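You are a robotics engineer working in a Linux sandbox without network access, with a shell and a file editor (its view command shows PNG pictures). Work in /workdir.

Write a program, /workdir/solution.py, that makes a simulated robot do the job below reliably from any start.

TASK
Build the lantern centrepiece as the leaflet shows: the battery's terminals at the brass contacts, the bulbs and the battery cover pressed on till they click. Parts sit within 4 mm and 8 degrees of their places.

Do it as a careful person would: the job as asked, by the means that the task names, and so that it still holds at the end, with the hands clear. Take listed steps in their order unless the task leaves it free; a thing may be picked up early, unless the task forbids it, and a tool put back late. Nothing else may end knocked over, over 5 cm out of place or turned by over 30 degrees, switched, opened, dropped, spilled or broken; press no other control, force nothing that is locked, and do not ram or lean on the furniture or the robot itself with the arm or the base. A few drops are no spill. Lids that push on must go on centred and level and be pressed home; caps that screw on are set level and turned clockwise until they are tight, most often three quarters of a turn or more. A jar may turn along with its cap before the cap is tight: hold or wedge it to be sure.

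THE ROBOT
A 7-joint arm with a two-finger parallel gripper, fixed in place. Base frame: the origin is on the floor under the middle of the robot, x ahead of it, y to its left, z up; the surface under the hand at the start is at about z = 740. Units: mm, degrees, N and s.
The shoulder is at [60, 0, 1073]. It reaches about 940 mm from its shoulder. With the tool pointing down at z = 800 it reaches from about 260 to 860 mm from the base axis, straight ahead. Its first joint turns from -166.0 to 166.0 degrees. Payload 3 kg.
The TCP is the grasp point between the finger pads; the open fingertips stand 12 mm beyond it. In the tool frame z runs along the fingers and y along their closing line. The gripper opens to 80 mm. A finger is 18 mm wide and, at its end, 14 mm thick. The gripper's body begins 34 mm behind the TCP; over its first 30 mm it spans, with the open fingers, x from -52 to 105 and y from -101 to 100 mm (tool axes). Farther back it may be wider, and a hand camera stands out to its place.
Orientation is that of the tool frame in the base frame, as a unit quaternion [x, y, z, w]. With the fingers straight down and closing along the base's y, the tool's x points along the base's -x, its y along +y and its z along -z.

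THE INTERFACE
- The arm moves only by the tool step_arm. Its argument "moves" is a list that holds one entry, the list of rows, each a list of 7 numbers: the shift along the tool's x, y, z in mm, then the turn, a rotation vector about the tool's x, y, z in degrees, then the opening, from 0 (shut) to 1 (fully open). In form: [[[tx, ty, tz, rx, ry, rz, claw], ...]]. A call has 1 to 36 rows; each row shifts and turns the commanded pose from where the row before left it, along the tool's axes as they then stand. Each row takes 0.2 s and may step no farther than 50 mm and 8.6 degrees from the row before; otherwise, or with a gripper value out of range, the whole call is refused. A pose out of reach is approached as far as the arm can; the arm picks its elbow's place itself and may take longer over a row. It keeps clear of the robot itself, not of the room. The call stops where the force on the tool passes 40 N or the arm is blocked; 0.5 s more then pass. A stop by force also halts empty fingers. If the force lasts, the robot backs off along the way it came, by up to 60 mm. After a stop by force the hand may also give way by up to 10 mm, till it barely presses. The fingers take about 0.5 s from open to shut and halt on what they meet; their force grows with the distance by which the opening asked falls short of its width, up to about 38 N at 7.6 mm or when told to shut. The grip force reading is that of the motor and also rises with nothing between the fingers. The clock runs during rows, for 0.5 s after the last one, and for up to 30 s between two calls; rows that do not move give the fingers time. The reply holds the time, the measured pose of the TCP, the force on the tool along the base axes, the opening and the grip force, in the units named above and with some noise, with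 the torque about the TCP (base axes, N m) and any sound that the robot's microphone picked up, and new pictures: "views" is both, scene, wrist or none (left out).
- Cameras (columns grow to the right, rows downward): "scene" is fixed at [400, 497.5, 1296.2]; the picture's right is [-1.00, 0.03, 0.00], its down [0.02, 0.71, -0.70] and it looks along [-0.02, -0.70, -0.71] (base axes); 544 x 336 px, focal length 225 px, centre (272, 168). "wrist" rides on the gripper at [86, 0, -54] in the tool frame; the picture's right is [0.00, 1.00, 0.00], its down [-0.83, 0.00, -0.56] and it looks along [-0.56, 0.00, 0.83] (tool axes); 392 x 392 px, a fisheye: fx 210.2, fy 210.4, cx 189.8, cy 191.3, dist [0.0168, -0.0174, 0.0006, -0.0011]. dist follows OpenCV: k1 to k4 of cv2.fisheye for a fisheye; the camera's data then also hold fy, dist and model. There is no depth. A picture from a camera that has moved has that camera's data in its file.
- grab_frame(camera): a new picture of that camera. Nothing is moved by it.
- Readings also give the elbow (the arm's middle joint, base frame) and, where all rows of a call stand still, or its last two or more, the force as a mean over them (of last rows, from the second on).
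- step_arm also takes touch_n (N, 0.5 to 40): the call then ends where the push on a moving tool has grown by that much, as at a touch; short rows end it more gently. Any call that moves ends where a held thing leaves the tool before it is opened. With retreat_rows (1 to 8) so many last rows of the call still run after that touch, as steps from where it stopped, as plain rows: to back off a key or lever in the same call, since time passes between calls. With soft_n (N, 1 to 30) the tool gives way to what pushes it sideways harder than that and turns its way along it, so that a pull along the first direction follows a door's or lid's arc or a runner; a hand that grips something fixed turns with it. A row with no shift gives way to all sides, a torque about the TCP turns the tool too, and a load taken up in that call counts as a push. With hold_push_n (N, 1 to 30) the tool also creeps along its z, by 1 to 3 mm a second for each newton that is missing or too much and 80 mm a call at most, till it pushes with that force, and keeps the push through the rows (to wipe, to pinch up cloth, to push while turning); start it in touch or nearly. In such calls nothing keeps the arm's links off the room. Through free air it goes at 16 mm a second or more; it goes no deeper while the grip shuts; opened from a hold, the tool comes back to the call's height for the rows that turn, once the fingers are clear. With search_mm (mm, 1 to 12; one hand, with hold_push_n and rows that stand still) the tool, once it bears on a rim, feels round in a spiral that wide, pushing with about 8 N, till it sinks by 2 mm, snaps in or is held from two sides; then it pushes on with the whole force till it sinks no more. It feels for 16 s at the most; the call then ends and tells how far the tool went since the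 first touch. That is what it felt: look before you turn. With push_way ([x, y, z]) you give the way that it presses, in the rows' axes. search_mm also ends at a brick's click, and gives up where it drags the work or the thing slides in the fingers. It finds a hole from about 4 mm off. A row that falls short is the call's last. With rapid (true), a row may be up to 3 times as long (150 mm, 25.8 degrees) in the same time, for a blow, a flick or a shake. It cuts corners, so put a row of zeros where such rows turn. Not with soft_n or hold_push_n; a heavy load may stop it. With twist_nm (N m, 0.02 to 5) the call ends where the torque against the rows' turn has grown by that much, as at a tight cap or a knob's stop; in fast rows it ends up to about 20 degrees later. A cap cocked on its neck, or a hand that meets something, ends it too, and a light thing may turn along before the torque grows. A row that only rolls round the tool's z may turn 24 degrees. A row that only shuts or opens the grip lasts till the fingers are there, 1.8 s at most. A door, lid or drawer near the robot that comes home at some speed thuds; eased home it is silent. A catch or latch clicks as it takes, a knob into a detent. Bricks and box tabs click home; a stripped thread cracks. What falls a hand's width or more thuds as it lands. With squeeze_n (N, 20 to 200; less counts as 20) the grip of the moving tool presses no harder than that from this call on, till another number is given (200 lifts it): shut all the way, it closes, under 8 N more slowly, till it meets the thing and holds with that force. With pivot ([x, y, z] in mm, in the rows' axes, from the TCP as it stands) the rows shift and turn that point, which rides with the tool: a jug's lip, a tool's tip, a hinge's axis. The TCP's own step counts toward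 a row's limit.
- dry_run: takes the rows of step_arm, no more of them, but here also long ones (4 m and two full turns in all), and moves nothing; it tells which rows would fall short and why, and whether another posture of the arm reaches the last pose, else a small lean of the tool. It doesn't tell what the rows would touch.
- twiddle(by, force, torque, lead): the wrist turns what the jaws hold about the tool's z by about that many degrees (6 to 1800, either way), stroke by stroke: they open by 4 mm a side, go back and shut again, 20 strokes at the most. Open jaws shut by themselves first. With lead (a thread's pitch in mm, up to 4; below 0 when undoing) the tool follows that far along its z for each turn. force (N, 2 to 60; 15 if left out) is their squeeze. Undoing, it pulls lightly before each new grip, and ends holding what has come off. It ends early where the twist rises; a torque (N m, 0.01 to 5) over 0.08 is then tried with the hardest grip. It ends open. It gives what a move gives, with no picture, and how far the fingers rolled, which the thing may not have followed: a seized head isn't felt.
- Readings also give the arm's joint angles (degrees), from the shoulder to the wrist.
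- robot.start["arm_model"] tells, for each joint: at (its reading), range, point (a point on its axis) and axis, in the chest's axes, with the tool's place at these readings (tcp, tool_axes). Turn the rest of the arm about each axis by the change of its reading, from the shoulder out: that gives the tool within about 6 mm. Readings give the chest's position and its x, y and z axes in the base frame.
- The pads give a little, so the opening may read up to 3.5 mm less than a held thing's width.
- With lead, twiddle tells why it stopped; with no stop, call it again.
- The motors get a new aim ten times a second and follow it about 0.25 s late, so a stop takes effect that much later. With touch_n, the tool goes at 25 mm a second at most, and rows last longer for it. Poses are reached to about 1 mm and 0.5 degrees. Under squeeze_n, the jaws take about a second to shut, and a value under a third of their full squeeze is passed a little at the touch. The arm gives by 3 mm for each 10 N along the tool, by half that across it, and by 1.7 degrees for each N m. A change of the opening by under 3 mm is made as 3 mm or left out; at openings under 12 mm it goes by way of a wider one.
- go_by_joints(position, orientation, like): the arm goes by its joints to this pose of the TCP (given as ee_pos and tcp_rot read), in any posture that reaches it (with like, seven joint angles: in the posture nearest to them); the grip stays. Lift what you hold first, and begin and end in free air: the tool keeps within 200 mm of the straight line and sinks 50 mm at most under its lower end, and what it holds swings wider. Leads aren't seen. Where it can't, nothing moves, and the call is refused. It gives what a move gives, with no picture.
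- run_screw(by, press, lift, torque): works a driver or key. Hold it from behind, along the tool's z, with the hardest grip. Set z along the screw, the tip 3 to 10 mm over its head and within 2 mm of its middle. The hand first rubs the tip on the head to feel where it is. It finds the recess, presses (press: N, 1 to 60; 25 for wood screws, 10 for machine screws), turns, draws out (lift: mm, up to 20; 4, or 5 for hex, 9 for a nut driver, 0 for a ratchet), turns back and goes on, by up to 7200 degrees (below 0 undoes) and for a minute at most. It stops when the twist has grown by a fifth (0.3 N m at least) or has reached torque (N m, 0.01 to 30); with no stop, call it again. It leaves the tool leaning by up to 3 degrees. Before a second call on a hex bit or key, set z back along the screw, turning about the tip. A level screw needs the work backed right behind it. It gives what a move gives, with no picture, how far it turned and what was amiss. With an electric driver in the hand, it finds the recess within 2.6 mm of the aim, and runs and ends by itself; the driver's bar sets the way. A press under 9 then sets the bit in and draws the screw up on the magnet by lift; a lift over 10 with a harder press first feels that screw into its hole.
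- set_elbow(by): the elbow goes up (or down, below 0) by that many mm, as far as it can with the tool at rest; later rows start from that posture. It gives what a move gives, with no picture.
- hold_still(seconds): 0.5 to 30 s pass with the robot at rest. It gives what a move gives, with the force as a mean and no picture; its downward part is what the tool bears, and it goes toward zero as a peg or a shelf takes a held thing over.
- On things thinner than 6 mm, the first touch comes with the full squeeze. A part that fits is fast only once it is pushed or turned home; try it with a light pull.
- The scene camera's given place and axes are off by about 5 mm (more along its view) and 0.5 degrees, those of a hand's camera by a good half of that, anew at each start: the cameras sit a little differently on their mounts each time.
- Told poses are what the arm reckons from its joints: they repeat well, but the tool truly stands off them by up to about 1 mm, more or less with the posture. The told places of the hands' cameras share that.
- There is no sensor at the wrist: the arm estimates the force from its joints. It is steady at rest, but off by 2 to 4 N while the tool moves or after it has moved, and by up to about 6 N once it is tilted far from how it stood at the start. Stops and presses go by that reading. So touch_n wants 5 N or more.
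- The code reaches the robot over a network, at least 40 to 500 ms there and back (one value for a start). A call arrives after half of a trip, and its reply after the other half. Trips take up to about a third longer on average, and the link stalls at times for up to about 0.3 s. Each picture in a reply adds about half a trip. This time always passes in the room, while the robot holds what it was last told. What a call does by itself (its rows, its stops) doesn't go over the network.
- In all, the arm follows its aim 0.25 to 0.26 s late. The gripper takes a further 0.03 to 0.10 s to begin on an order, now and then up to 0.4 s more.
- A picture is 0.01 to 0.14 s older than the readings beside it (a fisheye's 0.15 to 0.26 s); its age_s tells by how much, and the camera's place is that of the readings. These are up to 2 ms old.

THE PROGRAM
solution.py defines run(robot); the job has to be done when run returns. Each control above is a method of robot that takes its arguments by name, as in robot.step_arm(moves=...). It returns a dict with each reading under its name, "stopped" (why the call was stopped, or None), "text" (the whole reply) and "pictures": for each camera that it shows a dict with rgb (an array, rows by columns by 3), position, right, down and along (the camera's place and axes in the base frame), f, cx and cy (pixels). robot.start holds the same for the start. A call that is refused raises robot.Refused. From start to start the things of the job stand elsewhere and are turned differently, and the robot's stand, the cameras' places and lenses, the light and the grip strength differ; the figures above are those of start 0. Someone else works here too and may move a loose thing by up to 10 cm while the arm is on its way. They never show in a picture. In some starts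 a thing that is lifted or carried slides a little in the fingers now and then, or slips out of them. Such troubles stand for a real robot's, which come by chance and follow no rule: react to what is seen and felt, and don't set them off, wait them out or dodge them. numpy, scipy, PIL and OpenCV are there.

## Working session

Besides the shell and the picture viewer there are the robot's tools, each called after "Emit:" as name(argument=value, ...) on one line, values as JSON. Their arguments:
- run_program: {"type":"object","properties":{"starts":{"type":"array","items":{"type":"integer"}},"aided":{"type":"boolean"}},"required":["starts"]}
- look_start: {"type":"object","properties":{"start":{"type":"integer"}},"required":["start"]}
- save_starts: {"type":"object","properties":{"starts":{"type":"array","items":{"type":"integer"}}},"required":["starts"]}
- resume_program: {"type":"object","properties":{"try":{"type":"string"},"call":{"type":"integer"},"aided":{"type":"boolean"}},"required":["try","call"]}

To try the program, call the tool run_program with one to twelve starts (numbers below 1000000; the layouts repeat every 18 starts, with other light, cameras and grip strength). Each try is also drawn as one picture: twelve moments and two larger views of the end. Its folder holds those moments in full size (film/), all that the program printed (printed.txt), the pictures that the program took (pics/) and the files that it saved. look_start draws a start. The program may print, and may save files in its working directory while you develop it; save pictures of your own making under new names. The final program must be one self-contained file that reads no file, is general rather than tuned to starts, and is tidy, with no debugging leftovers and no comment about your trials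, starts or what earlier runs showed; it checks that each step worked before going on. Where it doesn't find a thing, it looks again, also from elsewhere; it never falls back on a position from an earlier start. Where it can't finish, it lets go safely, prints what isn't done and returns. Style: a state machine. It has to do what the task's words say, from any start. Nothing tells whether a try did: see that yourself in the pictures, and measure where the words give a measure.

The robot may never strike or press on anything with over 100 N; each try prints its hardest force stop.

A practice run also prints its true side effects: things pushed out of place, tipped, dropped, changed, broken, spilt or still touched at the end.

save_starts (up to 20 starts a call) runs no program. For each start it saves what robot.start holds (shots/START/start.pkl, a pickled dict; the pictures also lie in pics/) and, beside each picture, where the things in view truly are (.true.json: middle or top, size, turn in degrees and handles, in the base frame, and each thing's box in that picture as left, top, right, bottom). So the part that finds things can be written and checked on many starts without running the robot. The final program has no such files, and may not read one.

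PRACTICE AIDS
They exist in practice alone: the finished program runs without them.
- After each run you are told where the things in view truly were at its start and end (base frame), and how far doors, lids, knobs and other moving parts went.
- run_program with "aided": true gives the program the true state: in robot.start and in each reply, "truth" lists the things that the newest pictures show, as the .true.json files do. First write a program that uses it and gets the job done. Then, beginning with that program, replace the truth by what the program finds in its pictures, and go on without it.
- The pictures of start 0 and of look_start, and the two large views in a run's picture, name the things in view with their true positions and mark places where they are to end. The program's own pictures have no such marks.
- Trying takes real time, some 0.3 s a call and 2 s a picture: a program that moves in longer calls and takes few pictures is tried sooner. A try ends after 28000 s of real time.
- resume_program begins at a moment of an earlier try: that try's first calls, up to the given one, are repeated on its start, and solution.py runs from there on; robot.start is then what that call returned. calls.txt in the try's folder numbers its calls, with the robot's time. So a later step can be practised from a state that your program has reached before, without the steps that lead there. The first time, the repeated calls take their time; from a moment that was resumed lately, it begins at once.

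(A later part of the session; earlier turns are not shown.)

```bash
            count = int(1.5 * np.ptp(triangle, axis=0).max() / spacing) + 1
            points += [np.array([i, j, count - i - j]) / count @ triangle
                       for i in range(count + 1) for j in range(count + 1 - i)]
    points = np.array(points)
    points = points[np.argsort(-norm(points - MIDDLE[kind], axis=1))]
    return points[np.unique((points / spacing).round(), axis=0, return_index=True)[1]]


def cloud(things):
    return np.vstack([np.zeros((0, 3))] + [apply(thing.pose, skin(thing.kind)) for thing in things])


# Boxes in the tool's frame, as ranges of x, y and z: body, connector, camera and its stalk.
BODY = np.array([[(-32, 32), (-103, 103), (-100, -34)], [(-54, -30), (-45, 45), (-105, -47)],
                 [(72, 106), (-20, 20), (-80, -47)], [(30, 95), (-20, 20), (-105, -62)]], float)


def finger_boxes(least, most):
    """The room that the fingers take while their gap goes from `most` to `least`."""
    return np.array([[(-9, 9), sorted([side * (least / 2 + inner), side * (most / 2 + outer)]), z]
                     for side in (-1, 1) for inner, outer, z in ((0, 14.5, (-8, 12)), (5, 28, (-34, -7)))], float)


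def held_box(held):
    points = apply(held.pose, skin(held.kind))
    return np.stack([points.min(0), points.max(0)], 1)[None]


def box_clearance(tools, boxes, points):
    """For each pose of the tool, the least distance (up to 60) from its boxes to the points."""
    least = np.full(len(tools), 60.0)
    middles, halves = boxes.mean(2), np.ptp(boxes, axis=2) / 2
    bound = (norm(middles, axis=1) + norm(halves, axis=1)).max() + 60
    for k, tool in enumerate(tools):
        offsets = points - tool[:3, 3]
        local = offsets[np.einsum("ij,ij->i", offsets, offsets) < bound ** 2] @ tool[:3, :3]
        if len(local):
            outside = np.maximum(abs(local[:, None] - middles) - halves, 0)
            least[k] = min(60, np.sqrt(np.einsum("ijk,ijk->ij", outside, outside).min()))
    return least


def lowest(tools, boxes):
    """The height of the boxes' lowest corner for each pose of the tool."""
    corners = np.vstack([box(*ranges) for ranges in boxes])
    return (tools[:, 2, :3] @ corners.T).min(1) + tools[:, 2, 3]


@dataclass
class Stance:
    """A pose of the tool, the arm's joints for it, and how much it is disliked."""
    tool: np.ndarray
    joints: np.ndarray
    cost: float


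class Space:
    """Where the arm can be among the things on the table."""

    def __init__(self, kinematics, table, things):
        self.kinematics, self.table, self.things = kinematics, table, things

    def arm_clearance(self, joints, points):
        """How far the wrist and the forearm stay from the points, the table and the robot's own column."""
        tools, joint_points, _ = self.kinematics.forward(joints)
        elbow, wrist, flange, tcp = joint_points[:, 3], joint_points[:, 5], joint_points[:, 6], tools[:, :3, 3]
        balls = np.stack([0.4 * tcp + 0.6 * flange, 0.2 * tcp + 0.8 * flange, flange, 1.2 * flange - 0.2 * tcp,
                          wrist, 0.8 * wrist + 0.2 * elbow, 0.6 * wrist + 0.4 * elbow], 1)
        radii = np.array([50, 56, 56, 52, 85, 80, 70])
        least = np.minimum(balls[..., 2] - self.table, norm((balls - self.kinematics.shoulder)[..., :2], axis=2) - 115)
        least[:, 5:] = balls[:, 5:, 2] - self.table
        if len(points):
            least = np.minimum(least, KDTree(points).query(balls, distance_upper_bound=160)[0])
        return (least - radii).min(1)

    def stances(self, tools, width, touched, rise=GATE):
        """For each pose, a Stance if the hand can come down to it and work on `touched` there, else None."""
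        tools = np.array(tools)
        joints, good = self.kinematics.inverse(tools)
        good[good] = self.kinematics.inverse(shift(z=rise) @ tools[good], joints[good])[1] if good.any() else []
        room = np.where(good, lowest(tools, BODY) - self.table, -1)
        everything, others = cloud(self.things), cloud([t for t in self.things if t not in touched])
        fingers = finger_boxes(width, open_gap(width))
        if good.any():
            room[good] = np.minimum(room[good], self.arm_clearance(joints[good], everything))
        for z in (0, 25, 55):
            for boxes, points in ((fingers, others), (BODY, everything)):
                good = room > 3
                room[good] = np.minimum(room[good], box_clearance(shift(z=z) @ tools[good], boxes, points))
        to_limit = np.minimum(joints - self.kinematics.low, self.kinematics.high - joints).min(1)
        costs = (np.maximum(18 - room, 0) ** 2 / 12 + np.maximum(62 - joints[:, 3], 0) / 4
                 + np.maximum(25 - to_limit, 0) / 2 + abs(joints[:, 6] + 30) / 150 + abs(joints[:, 4]) / 60)
        return [Stance(*entry) if fits else None for fits, *entry in zip(room > 3, tools, joints, costs)]

    def route(self, start, start_joints, goal, gap, held):
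        """Two poses over the start and the goal between which the arm swings clear of everything."""
        points = cloud(self.things)
        boxes = np.vstack([BODY, finger_boxes(gap, gap)] + ([held_box(held)] if held else []))
        ends, postures = np.array([start, goal.tool]), np.array([start_joints, goal.joints])
        inward = unit((self.kinematics.shoulder - ends[:, :3, 3]) * [1, 1, 0])
        for level, drawn_in in product(ends[:, 2, 3].min() + np.arange(0, 300, 30), (0, 60, 130)):
            raised = ends.copy()
            raised[:, 2, 3] = np.maximum(raised[:, 2, 3], level)
            far = norm((ends[:, :3, 3] - self.kinematics.shoulder)[:, :2], axis=1) > 640
            raised[:, :3, 3] += drawn_in * inward * far[:, None]
            joints, good = self.kinematics.inverse(raised, postures)
            if not good.all():
                continue
            swing = np.linspace(*joints, 24)
            tools = self.kinematics.forward(swing)[0]
            ramps = np.vstack([np.linspace(end, top, 5)[1:] for end, top in zip(ends, raised)])
            room = np.minimum(box_clearance(tools, boxes, points), lowest(tools, boxes) - self.table - 25)
            if min(room.min(), self.arm_clearance(swing, points).min()) > 20:
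                if not drawn_in or box_clearance(ramps, boxes, points).min() > 8:
                    return raised[0], swing, raised[1]
        raise Trouble("no free way for the arm")


def open_gap(width):
    return min(width + 19, 78)


def best(stances):
    return min(filter(None, stances), key=lambda stance: stance.cost, default=None)


E
sed -i 's/from scipy.spatial import ConvexHull/from scipy.spatial import ConvexHull, KDTree/' src/a_geom.py
cat > src/f_job.py <<'E'
# ---------------------------------------------------------------- the job

@dataclass(eq=False)
class Slot:
    """A place in the centrepiece: `seat` is its pose on the foot or on the part in the slot `on`."""
    kind: str
    seat: np.ndarray
    entry: float
    on: "Slot" = None
    clicks: bool = False
    part: Thing = None
    tries: int = 0

    def turns(self):
        return {"battery": [0], "cover": [0, 180]}.get(self.kind, range(0, 360, 15))


def leaflet_slots():
    """The places in the order of the leaflet's steps; within a step the low outer ones come first."""
    row = [(0, "short stem", "white lantern"), (4, "short stem", "white lantern"),
           (1, "medium stem", "yellow lantern"), (3, "medium stem", "yellow lantern"),
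           (2, "long stem", "red lantern")]
    stems = [Slot(kind, shift(*HOLES[hole], SOCKET_FLOOR), 20) for hole, kind, _ in row]
    tops = [shift(z=HEAD_TOP[stem.kind]) for stem in stems]
    return [Slot("battery", shift(0, POCKET_Y, SOCKET_FLOOR), 20),
            Slot("cover", shift(0, POCKET_Y, 25.3), 3, clicks=True), *stems,
            *(Slot("bulb", top, PIN, stem, clicks=True) for stem, top in zip(stems, tops)),
            *(Slot(kind, top, 29, stem) for stem, top, (_, _, kind) in zip(stems, tops, row))]


@dataclass
class Plan:
    """How to take a part, and where to put it aside if it cannot go straight to its slot."""
    part: Thing
    grip: Grip
    stance: Stance
    cost: float
    aside: bool = False


class State(Enum):
    SURVEY = auto()
    CALIBRATE = auto()
    CHOOSE = auto()
    SEARCH = auto()
    APPROACH = auto()
    GRASP = auto()
    CARRY = auto()
    INSERT = auto()
    RELEASE = auto()
    PUT_ASIDE = auto()
    RECOVER = auto()
    INSPECT = auto()
    GIVE_UP = auto()
    DONE = auto()


class Builder:
    """The state machine; each state is a method that returns the next state."""

    def __init__(self, robot):
        self.arm, self.kinematics = Arm(robot), Kinematics(robot.start)
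        self.mount, self.table, self.white = MOUNT, TABLE, None
        self.slots, self.slot, self.plan = leaflet_slots(), None, None
        self.foot, self.leaflet, self.loose = None, None, []
        self.held, self.held_width = None, 0.0
        self.views, self.stance = [], None
        self.suspect_spot = None
        self.surveys = self.searches = self.troubles = 0

    def run(self):
        state = State.SURVEY
        while state is not State.DONE:
            try:
                state = getattr(self, state.name.lower())()
            except Trouble as trouble:
                print(f"{state.name.lower()}: {trouble}")
                self.troubles += 1
                state = State.DONE if state is State.GIVE_UP else State.GIVE_UP if self.troubles > 25 else State.RECOVER
        missing = Counter(slot.kind for slot in self.slots if not slot.part)
        print("Not fitted: " + ", ".join(f"{count} x {kind}" for kind, count in missing.items())
              if missing else "The centrepiece is built.")

    # ---- what is where

    def fitted(self):
        return [slot.part for slot in self.slots if slot.part]

    def things(self, *but):
        everything = [self.foot, self.leaflet, *self.loose, *self.fitted()]
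        return [thing for thing in everything if thing and thing not in but]

    def space(self, *but):
        return Space(self.kinematics, self.table, self.things(*but))

    def unaccounted(self):
        """How many of each kind are neither on the table, in the hand nor fitted."""
        expected = Counter([slot.kind for slot in self.slots if not slot.part] + ["holder"])
        return expected - Counter(thing.kind for thing in self.loose + [self.held] if thing)

    def seat(self, slot):
        return (slot.on.part if slot.on else self.foot).pose @ slot.seat

    def move_foot(self, pose):
        change = pose @ inv(self.foot.pose)
        for thing in [self.foot, *self.fitted()]:
            thing.pose = change @ thing.pose

    # ---- moving and looking

    def look(self):
        return View(self.arm.picture(), self.arm.gap, self.mount, self.held)

    def overview(self, view):
        return Overview(view, self.white, self.table)

    def check_hold(self):
        if self.held and self.arm.gap < self.held_width - max(4, 0.15 * self.held_width):
            kind, self.held = self.held.kind, None
            raise Trouble(f"the {kind} is no longer between the fingers")

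    def slide(self, goal, pace=25, **options):
        """A straight move through free air."""
        for _ in range(2):
            free = self.arm.slide(goal, pace, **options)
            self.check_hold()
            if not free:
                raise Trouble(f"the hand was stopped: {self.arm.stopped}")
            if norm(goal[:3, 3] - self.arm.pose[:3, 3]) < 4:
                return
        raise Trouble("the hand fell short of its aim")

    def rise(self, by, pace=25):
        self.slide(shift(z=by) @ self.arm.pose, pace)

    def travel(self, stance, above=0.0):
        """Takes the hand over everything to a point above the stance."""
        goal = Stance(shift(z=above) @ stance.tool, stance.joints, 0)
        first, swing, last = self.space().route(self.arm.pose, self.arm.joints, goal, self.arm.gap, self.held)
        if norm(first[:3, 3] - self.arm.pose[:3, 3]) > 5:
            self.slide(first, 35)
        legs = int(abs(swing[-1, 0] - swing[0, 0]) // 45) + 1
        for joints in np.linspace(swing[0], swing[-1], legs + 1)[1:]:
            self.arm.swing(self.kinematics.forward(joints[None])[0][0], joints)
            self.check_hold()
            if self.arm.stopped:
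                raise Trouble(f"the arm was stopped: {self.arm.stopped}")
        if norm(last[:3, 3] - goal.tool[:3, 3]) > 1:
            self.slide(goal.tool, 30)

    def views_from(self, tools):
        views = []
        for stance in filter(None, self.space().stances(tools, 61, (), rise=0) if tools else ()):
            self.travel(stance)
            views.append(self.look())
        return views

    def lookout(self, bearing, radius, height, tilt):
        return self.kinematics.around_shoulder(bearing, radius, self.table + height) @ hand(0, tilt)

    def views_around(self, spot, variant=0):
        """Pictures of a spot and its surroundings from three places."""
        bearing, radius = self.kinematics.polar(spot)
        radius = np.clip(radius - 20 - 50 * (variant % 2), 360, 690)
        aside = np.degrees((85 + 35 * (variant % 3)) / radius)
        return self.views_from([self.lookout(bearing + side * aside, radius + out, 235, 10 if radius < 600 else 0)
                                for side, out in ((-1, 0), (0, -45), (1, 0))])

    def sweep(self, variant):
        """Pictures of the whole table: an inner ring, then an outer one wherever the table reaches that far."""
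        offset = (0, 0.5, -0.3)[variant % 3]
        views = self.views_from([self.lookout(25 * (k + offset), 470 - 40 * (variant % 2), 260, 10)
                                 for k in range(-3, 4)])
        if self.white is None:
            self.white = table_colour(views)
        inner = [self.overview(view) for view in views]
        bearings = [b for b in 15 * (np.arange(6, -7, -1) + offset) if any(
            overview.shows_table_at(self.kinematics.around_shoulder(b, radius, 0)[:3, 3])
            for overview in inner for radius in (620, 690))]
        return views + self.views_from([self.lookout(b, 690 - 30 * (variant % 2), 290, 0) for b in bearings])

    def take_stock(self, views):
        """Brings the map up to date with these pictures."""
        overviews = [self.overview(view) for view in views]
        for thing in [self.foot, *self.loose]:
            others = self.things(thing)
            seen = [o for o in overviews if o.sees(thing, () if thing is self.foot else others)]
            checked = Thing(thing.kind, thing.pose)
            if len(seen) < 2 or trust(checked, seen, others) > 0.7 * TRUSTED:
                if thing is not self.foot:
                    thing.pose = checked.pose
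            elif thing is self.foot:
                for foot in find_things(overviews, [self.leaflet] * bool(self.leaflet), ["foot"]):
                    self.move_foot(foot.pose)
            else:
                self.loose.remove(thing)
        if self.unaccounted():
            self.loose += find_things(overviews, self.things(), self.unaccounted())

    # ---- planning

    def placings(self, held, width, poses, touched, but=()):
        """Stances that bring the held thing into any of these poses."""
        tools = [pose @ inv(held.pose) for pose in poses]
        return self.space(*but).stances(tools, width, touched, GATE - 20)

    def fitting_stance(self, slot, held, width, but=()):
        """The best way to hold this thing into its slot, or None."""
        seat = self.seat(slot)
        seat = shift(*seat[:3, 3]) @ turn(z=heading(self.foot.pose[:3, 0]))
        if slot.kind == "battery":
            seat = shift(z=max(0, 21.4 + tip_depth(inv(held.pose)) - inv(held.pose)[2, 3])) @ seat
        touched = [slot.on.part] if slot.on else [self.foot] + self.fitted()[:2]
        if slot.kind in LANTERNS:
            touched += [other.part for other in self.slots if other.on is slot.on]
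        return best(self.placings(held, width, [seat @ turn(z=yaw) for yaw in slot.turns()], touched, but))

    def ways_to_take(self, part, but=()):
        plans, options = [], grips(part, self.table)
        for width in {grip.width for grip in options}:
            group = [grip for grip in options if grip.width == width]
            stances = self.space(*but).stances([part.pose @ grip.pose for grip in group], width, [part])
            plans += [Plan(part, grip, stance, grip.cost + stance.cost)
                      for grip, stance in zip(group, stances) if stance]
        return sorted(plans, key=lambda plan: plan.cost)

    def direct_plan(self, slot, part, plans):
        """The cheapest of these plans by which the part also goes into the slot."""
        chosen, tried = None, set()
        for plan in plans:
            if chosen and plan.cost > chosen.cost:
                break
            key = tuple((plan.grip.pose[2] if len(slot.turns()) > 2 else plan.grip.pose).round(2).flat)
            if plan.grip.for_fitting and key not in tried:
                tried.add(key)
                stance = self.fitting_stance(slot, Thing(part.kind, inv(plan.grip.pose)), plan.grip.width, [part])
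                if stance and (not chosen or plan.cost + stance.cost < chosen.cost):
                    chosen = Plan(part, plan.grip, plan.stance, plan.cost + stance.cost)
        return chosen

    def free_spots(self):
        """Places on the table between the things, easy to reach, the roomiest first."""
        points = cloud(self.things())[:, :2]
        sides = ConvexHull(cloud([self.foot, *self.loose] + [self.leaflet] * bool(self.leaflet))[:, :2]).equations
        spots = np.array([self.kinematics.around_shoulder(bearing, radius, self.table)[:3, 3]
                          for bearing, radius in product(range(-90, 91, 4), range(380, 700, 25))])
        spots = spots[(spots[:, :2] @ sides[:, :2].T + sides[:, 2]).max(1) < 0]
        room = KDTree(points).query(spots[:, :2])[0]
        remote = abs(norm((spots - self.kinematics.shoulder)[:, :2], axis=1) - 500)
        return spots[np.argsort(remote / 6 - np.minimum(room, 110))]

    # ---- states

    def survey(self):
        self.arm.jaws(80)
        self.views = self.sweep(self.surveys)
        self.surveys += 1
        overviews = [self.overview(view) for view in self.views]
        self.leaflet = self.leaflet or find_leaflet(overviews)
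        for self.foot in find_things(overviews, self.things(), ["foot"]):
            return State.CALIBRATE
        return State.SURVEY if self.surveys < 3 else State.GIVE_UP

    def calibrate(self):
        bearing, _ = self.kinematics.polar(self.foot.centre)
        views = self.views_from([
            shift(*self.foot.centre[:2], self.table + height) @ turn(z=bearing + yaw) @ shift(out) @ hand(0, tilt)
            for yaw, tilt, out, height in ((-90, 20, 10, 170), (0, 0, 50, 180), (80, 20, 10, 170), (170, 0, 50, 180))])
        self.mount, self.foot.pose, support = calibrate(self.foot, views, [])
        if support < 0.5:
            self.mount, self.foot = MOUNT, None
            return State.SURVEY if self.surveys < 3 else State.GIVE_UP
        self.table = self.foot.pose[2, 3]
        for view in self.views + views:
            view.mount = self.mount
        self.take_stock(self.views + views)
        if self.unaccounted():
            self.take_stock(self.views + self.sweep(self.surveys))
        return State.CHOOSE

    def choose(self):
        self.slot = next((slot for slot in self.slots if not slot.part), None)
        if not self.slot:
            return State.INSPECT
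        parts = [thing for thing in self.loose if thing.kind == self.slot.kind]
        if not parts:
            return State.SEARCH
        self.slot.tries += 1
        if self.slot.tries > 9:
            return State.GIVE_UP
        ways = {part: self.ways_to_take(part) for part in parts}
        direct = [self.direct_plan(self.slot, part, plans) for part, plans in ways.items()]
        self.plan = best(direct)
        if not self.plan or self.plan.cost > 22 and self.slot.tries == 1:
            detour = best(plans[0] for plans in ways.values() if plans)
            if detour and (not self.plan or detour.cost + 12 < self.plan.cost):
                self.plan, detour.aside = detour, True
        self.plan = self.plan or self.way_to_clear(parts)
        return State.APPROACH if self.plan else State.GIVE_UP

    def way_to_clear(self, parts):
        """A plan to put aside a loose part that is in the way of one of these."""
        for part in parts:
            near = sorted((t for t in self.loose if t is not part and t.kind != "holder"),
                          key=lambda thing: norm(thing.centre - part.centre))[:3]
            for group in [[thing] for thing in near] + [near]:
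                if self.ways_to_take(part, group):
                    plan = best(plans[0] for plans in map(self.ways_to_take, group) if plans)
                    if plan:
                        plan.aside = True
                        return plan
        return None

    def search(self):
        """Looks again: around the spot where something has changed, and over the whole table if need be."""
        self.searches += 1
        if self.searches > 14:
            return State.GIVE_UP
        lacking = self.unaccounted() if self.suspect_spot is not None else Counter()
        views = []
        if self.suspect_spot is not None:
            views = self.views_around(self.suspect_spot, self.searches)
            self.take_stock(views)
        if not views or self.unaccounted() - Counter(["holder"]):
            self.take_stock(views + self.sweep(self.searches))
        self.suspect_spot = None
        return State.CARRY if self.held else State.CHOOSE

    def approach(self):
        """Goes over the part and makes sure that it and its neighbours are still where they were."""
        part, grip = self.plan.part, self.plan.grip
        if self.arm.gap < 60:
            self.arm.jaws(70)
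        self.travel(self.plan.stance, GATE)
        high = self.look()
        overview = self.overview(high)
        for thing in self.loose:
            others = self.things(thing)
            if thing is part or norm(thing.centre - part.centre) < 220 and overview.sees(thing, others):
                pose, support = locate(thing, [high], (3, 3, 0.7, 0, 0, 8), others, (6, 4, 2.5, 1.5))
                likeness = overview.likeness(Thing(thing.kind, pose), overview.shown)
                if support[0] < 0.25 or support[0] * likeness < 0.08:
                    print(f"the {thing.kind} is not where it was seen")
                    self.suspect_spot = thing.centre
                    return State.SEARCH
                if thing is part:
                    part.pose = self.without_spin(part, pose)
        self.arm.opening = open_gap(grip.width) / 80
        self.slide(shift(z=38) @ part.pose @ grip.pose)
        pose, support = locate(part, [high, self.look()], (2, 2, 0.5, 0, 0, 4), self.things(part), (4, 2.5, 1.5))
        if support[1] < 0.2:
            print(f"the {part.kind} is not under the hand")
            self.suspect_spot = part.centre
            self.rise(GATE - 38)
            return State.SEARCH
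        pose[2, 3] = part.pose[2, 3]
        part.pose = self.without_spin(part, pose)
        return State.GRASP

    def without_spin(self, part, pose):
        """The new pose, on the table as before; a standing round part keeps its old turn."""
        if part.kind not in ("battery", "cover") and part.pose[2, 2] > 0.8:
            return shift(*(pose - part.pose)[:2, 3]) @ part.pose
        return shift(z=part.pose[2, 3] - pose[2, 3]) @ pose

    def grasp(self):
        part, grip = self.plan.part, self.plan.grip
        goal = part.pose @ grip.pose
        self.slide(shift(z=4) @ goal, 5, touch_n=9)
        self.arm.slide(goal, 2, touch_n=9)
        self.arm.jaws(0, squeeze_n=20)
        if part.kind not in LANTERNS:
            self.arm.jaws(0, squeeze_n=200)
        if abs(self.arm.gap - grip.width) > 3.5:
            raise Trouble(f"the fingers did not close on the {part.kind}")
        along = (inv(self.arm.pose) @ goal)[:3, 3]
        self.held, self.held_width = Thing(part.kind, shift(along[0], 0, along[2]) @ inv(grip.pose)), self.arm.gap
        self.loose.remove(part)
        self.rise(15, 8)
        self.rise(GATE - 15)
        self.measure_hold([self.look()])
        return State.PUT_ASIDE if self.plan.aside else State.CARRY

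    def measure_hold(self, views):
        """Finds how the held part sits in the fingers; tells whether it has slid."""
        pose, support = locate_in_hand(self.held, views, (0.5, 0.25, 0.5, 0.4, 0.8, 0.4))
        self.held = Thing(self.held.kind, pose)
        for view in views:
            view.held = Thing(self.held.kind, view.tool @ pose)
        return False

    def carry(self):
        """Brings the part over its slot and measures both once more."""
        slot = self.slot
        self.stance = self.fitting_stance(slot, self.held, self.held_width)
        if not self.stance:
            return State.PUT_ASIDE
        self.travel(self.stance, slot.entry + 45)
        self.views = [self.look()]
        self.measure_hold(self.views)
        pose, support = locate(self.foot, self.views, (3, 3, 1, 0, 0, 1), self.fitted() + self.loose, (8, 5, 3, 2, 1.5))
        if support[0] < 0.35:
            print("the foot is not where it was seen")
            self.suspect_spot = self.foot.centre
            self.rise(40)
            return State.SEARCH
        self.move_foot(pose)
        return State.INSERT

    def aim(self):
        """The tool's pose in which the held part sits in its slot, near the chosen stance."""
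        seat = self.seat(self.slot)
        planned = self.stance.tool @ self.held.pose
        if len(self.slot.turns()) > 2:
            spin = heading((inv(seat) @ planned)[:3, 0])
        else:
            spin = min(self.slot.turns(), key=lambda yaw: angle((seat @ turn(z=yaw))[:3, 0], planned[:3, 0]))
        return seat @ turn(z=spin) @ inv(self.held.pose)

    def measure_slot(self, views):
        others = self.fitted() + self.loose
        pose, support = locate(self.foot, views[-1:], (1, 1, 0.7, 0, 0, 0.3), others, (3, 2, 1.5))
        self.move_foot(pose)
        if self.slot.on:
            stem = self.slot.on.part
            upright = Thing(stem.kind, self.seat(self.slot.on))
            pose, support = locate(upright, views, (0.4, 0.4, 0.4, 0.8, 0.8, 0), self.things(stem), (4, 2.5, 1.5),
                                   upright.pose[:3, 3])
            stem.pose = pose

    def insert(self):
        slot = self.slot
        self.slide(shift(z=slot.entry + 12) @ self.aim(), 12)
        self.views.append(self.look())
        self.measure_hold(self.views[-1:])
        self.measure_slot(self.views)
        goal = self.aim()
        stop_at = 0.0
        if slot.kind == "battery":
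            stop_at = max(0, self.foot.pose[2, 3] + FOOT_TOP + 1.4 + tip_depth(goal) - goal[2, 3])
        rings = [(0, 0)] + [(1.0, a) for a in range(0, 360, 90)] + [(1.9, a) for a in range(45, 405, 60)]
        for radius, bearing in rings:
            tried = shift(*radius * turn(z=heading(goal[:3, 1]) + 90 + bearing)[:2, 0]) @ goal
            for height in (5, 2.5, 1.5):
                self.arm.slide(shift(z=slot.entry + height) @ tried, 4)
            self.check_hold()
            clicks = self.arm.clicks
            self.arm.slide(shift(z=stop_at - (0 if stop_at else 4)) @ tried, 1.5, touch_n=7)
            self.check_hold()
            short = self.arm.pose[2, 3] - goal[2, 3] - stop_at
            if slot.clicks and short < 5:
                self.press()
                if self.arm.clicks > clicks:
                    return State.RELEASE
            elif short < 2.5:
                return State.RELEASE
        self.rise(slot.entry + 30)
        return State.PUT_ASIDE

    def press(self):
        """Pushes straight down until there is a click, then takes the load off."""
        clicks, before = self.arm.clicks, self.arm.force
        down = -self.arm.pose[2, :3]
        way = down * [0.5, 0.5, 1]
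        way /= way @ down
        for _ in range(12):
            self.arm.step([[*0.8 * way, 0, 0, 0]] * 2)
            self.check_hold()
            if self.arm.clicks > clicks or self.arm.stopped or self.arm.force[2] > 32:
                break
        for _ in range(4):
            if self.arm.force[2] < 5:
                break
            self.arm.step([[*-0.2 * (self.arm.force[2] - 2) * way, 0, 0, 0]])

    def release(self):
        slot = self.slot
        self.held = None
        self.arm.jaws(open_gap(self.held_width))
        slot.part = Thing(slot.kind, self.seat(slot))
        self.rise(40, 10)
        view = self.look()
        pose, support = locate(slot.part, [view], (2, 2, 1, 0, 0, 0), self.things(slot.part))
        self.rise(45)
        print(f"{slot.kind} fitted")
        return State.CHOOSE

    def put_aside(self):
        """Sets the held part down on a free spot, from where it can be taken better."""
        kind = self.held.kind
        up = (self.arm.pose @ self.held.pose)[2, :3]
        attitudes = [pose @ turn(z=spin) for pose, _ in resting_poses(kind)
                     for spin in ([0] if pose[2, 2] > 0.8 else [heading(pose[2, :3]) - heading(up)])]
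        attitudes.sort(key=lambda pose: angle(pose[2, :3], up))
        for spot, attitude in product(self.free_spots()[:24:3], attitudes):
            poses = [shift(*spot) @ turn(z=yaw) @ attitude for yaw in range(0, 360, 30)]
            options = [(stance, pose) for stance, pose in zip(self.placings(self.held, self.held_width, poses, ()), poses)
                       if stance]
            for stance, pose in sorted(options, key=lambda option: option[0].cost)[:4]:
                part = Thing(kind, pose)
                if kind != self.slot.kind or self.direct_plan(self.slot, part, self.ways_to_take(part)):
                    self.travel(stance, GATE - 20)
                    self.slide(shift(z=8) @ stance.tool)
                    self.arm.slide(shift(z=-3) @ stance.tool, 1, touch_n=6)
                    self.held = None
                    self.arm.jaws(open_gap(self.held_width))
                    self.loose.append(part)
                    self.rise(40, 10)
                    self.rise(GATE - 40)
                    print(f"{kind} put aside")
                    return State.CHOOSE
        return State.GIVE_UP

    def recover(self):
        """Gets the hand clear after a mishap, and looks at what has changed."""
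        self.suspect_spot = self.arm.pose[:3, 3]
        if not self.held:
            self.arm.jaws(max(self.arm.gap, open_gap(self.plan.grip.width)) if self.plan else 80)
        if self.arm.pose[2, 3] < self.table + 180:
            self.arm.slide(shift(z=self.table + 180 - self.arm.pose[2, 3]) @ self.arm.pose, 15)
        return State.SEARCH if self.foot else State.SURVEY

    def inspect(self):
        self.arm.jaws(80)
        self.views_around(self.foot.centre)
        return State.DONE

    def give_up(self):
        return State.DONE


def run(robot):
    Builder(robot).run()
E
./build.sh; cat > t10.py <<'E'
from dev import *
class R: pass
def setup(s):
    r=R(); r.start=pickle.load(open(f'shots/{s-18}/start.pkl','rb')); b=Builder(r); b.table=739.3; b.mount=pickle.load(open('v/cal.pkl','rb'))[s]
    try: W=pickle.load(open(f'v/world{s}.pkl','rb'))
    except FileNotFoundError:
        V=survey(s,b.mount); b.white=table_colour(V[1:7]); OV=[b.overview(v) for v in V]; L=find_leaflet(OV[1:13]); T=[t for t in truth(s) if t.kind!='leaflet']
        for t in T: t.pose=shift(z=-.7)@t.pose
        b.leaflet=L; b.foot=[t for t in T if t.kind=='foot'][0]; b.loose=[t for t in T if t.kind!='foot']
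        b.loose+=find_things(OV,b.things(),b.unaccounted()); W=[(t.kind,t.pose) for t in b.things()]; pickle.dump(W,open(f'v/world{s}.pkl','wb'))
    W=[Thing(*w) for w in W]; b.foot,b.leaflet,b.loose=W[0],W[1],W[2:]
    return b
def tilt(T): return round(angle(T[:3,2],-UP)*np.sign(T[2,0]))
def one(s):
    b=setup(s); out=[]; t0=time.time()
    for _ in range(30):
        st=b.choose()
        if st is not State.APPROACH: break
        p=b.plan; b.loose.remove(p.part)
        if p.aside:
            out.append('ASIDE %s r%d t%d c%d'%(p.part.kind,b.kinematics.polar(p.part.centre)[1],tilt(p.stance.tool),p.cost)); sp=b.free_spots()[0]
            b.loose.append(Thing(p.part.kind,shift(*sp)@turn(z=heading(sp)+150)@resting_poses(p.part.kind)[-1 if p.part.kind=='bulb' else 0][0])); continue
        f=b.fitting_stance(b.slot,Thing(p.part.kind,inv(p.grip.pose)),p.grip.width)
        b.slot.part=Thing(b.slot.kind,b.seat(b.slot)); out.append('%s:%d/%d'%(b.slot.kind[:2]+b.slot.kind[-1],tilt(p.stance.tool),tilt(f.tool))+('!%d'%p.cost if p.cost>12 else ''))
    print(s,st.name,'%ds'%(time.time()-t0),' '.join(out),flush=True)
if __name__=='__main__':
    from multiprocessing import Pool
    Pool(2).map(one,range(18,36),1)
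E
export OMP_NUM_THREADS=1 OPENBLAS_NUM_THREADS=1; time python3 t10.py
```

```text
18 GIVE_UP 1s bay:0/0 cor:0/0
19 GIVE_UP 1s bay:20/20!16 cor:10/10
21 GIVE_UP 0s bay:-20/-20
22 GIVE_UP 1s bay:0/0 cor:0/0
20 GIVE_UP 7s bay:0/0 ASIDE bulb r598 t0 c16 ASIDE bulb r616 t28 c11 ASIDE bulb r630 t15 c11 ASIDE bulb r630 t15 c11 ASIDE bulb r630 t15 c11 ASIDE bulb r630 t15 c11 ASIDE bulb r630 t15 c11 ASIDE bulb r630 t15 c11 ASIDE bulb r630 t15 c11
23 GIVE_UP 1s bay:0/0 cor:0/0
24 GIVE_UP 1s bay:10/10 cor:0/0
25 GIVE_UP 1s bay:10/10 cor:0/0
26 GIVE_UP 1s bay:0/0 cor:0/0
28 GIVE_UP 1s bay:-10/-10 cor:0/0
27 GIVE_UP 1s bay:10/10 cor:10/10
29 GIVE_UP 1s bay:0/0 cor:0/0!14
30 GIVE_UP 1s bay:0/0 cor:0/0
31 GIVE_UP 1s ASIDE cover r673 t0 c5
33 GIVE_UP 1s bay:0/0 cor:10/10
32 GIVE_UP 1s bay:20/20 cor:0/0
34 GIVE_UP 1s bay:0/0 cor:0/0
35 GIVE_UP 1s bay:10/10 cor:0/0
real	0m31.879s
user	0m59.383s
sys	0m0.843s
```

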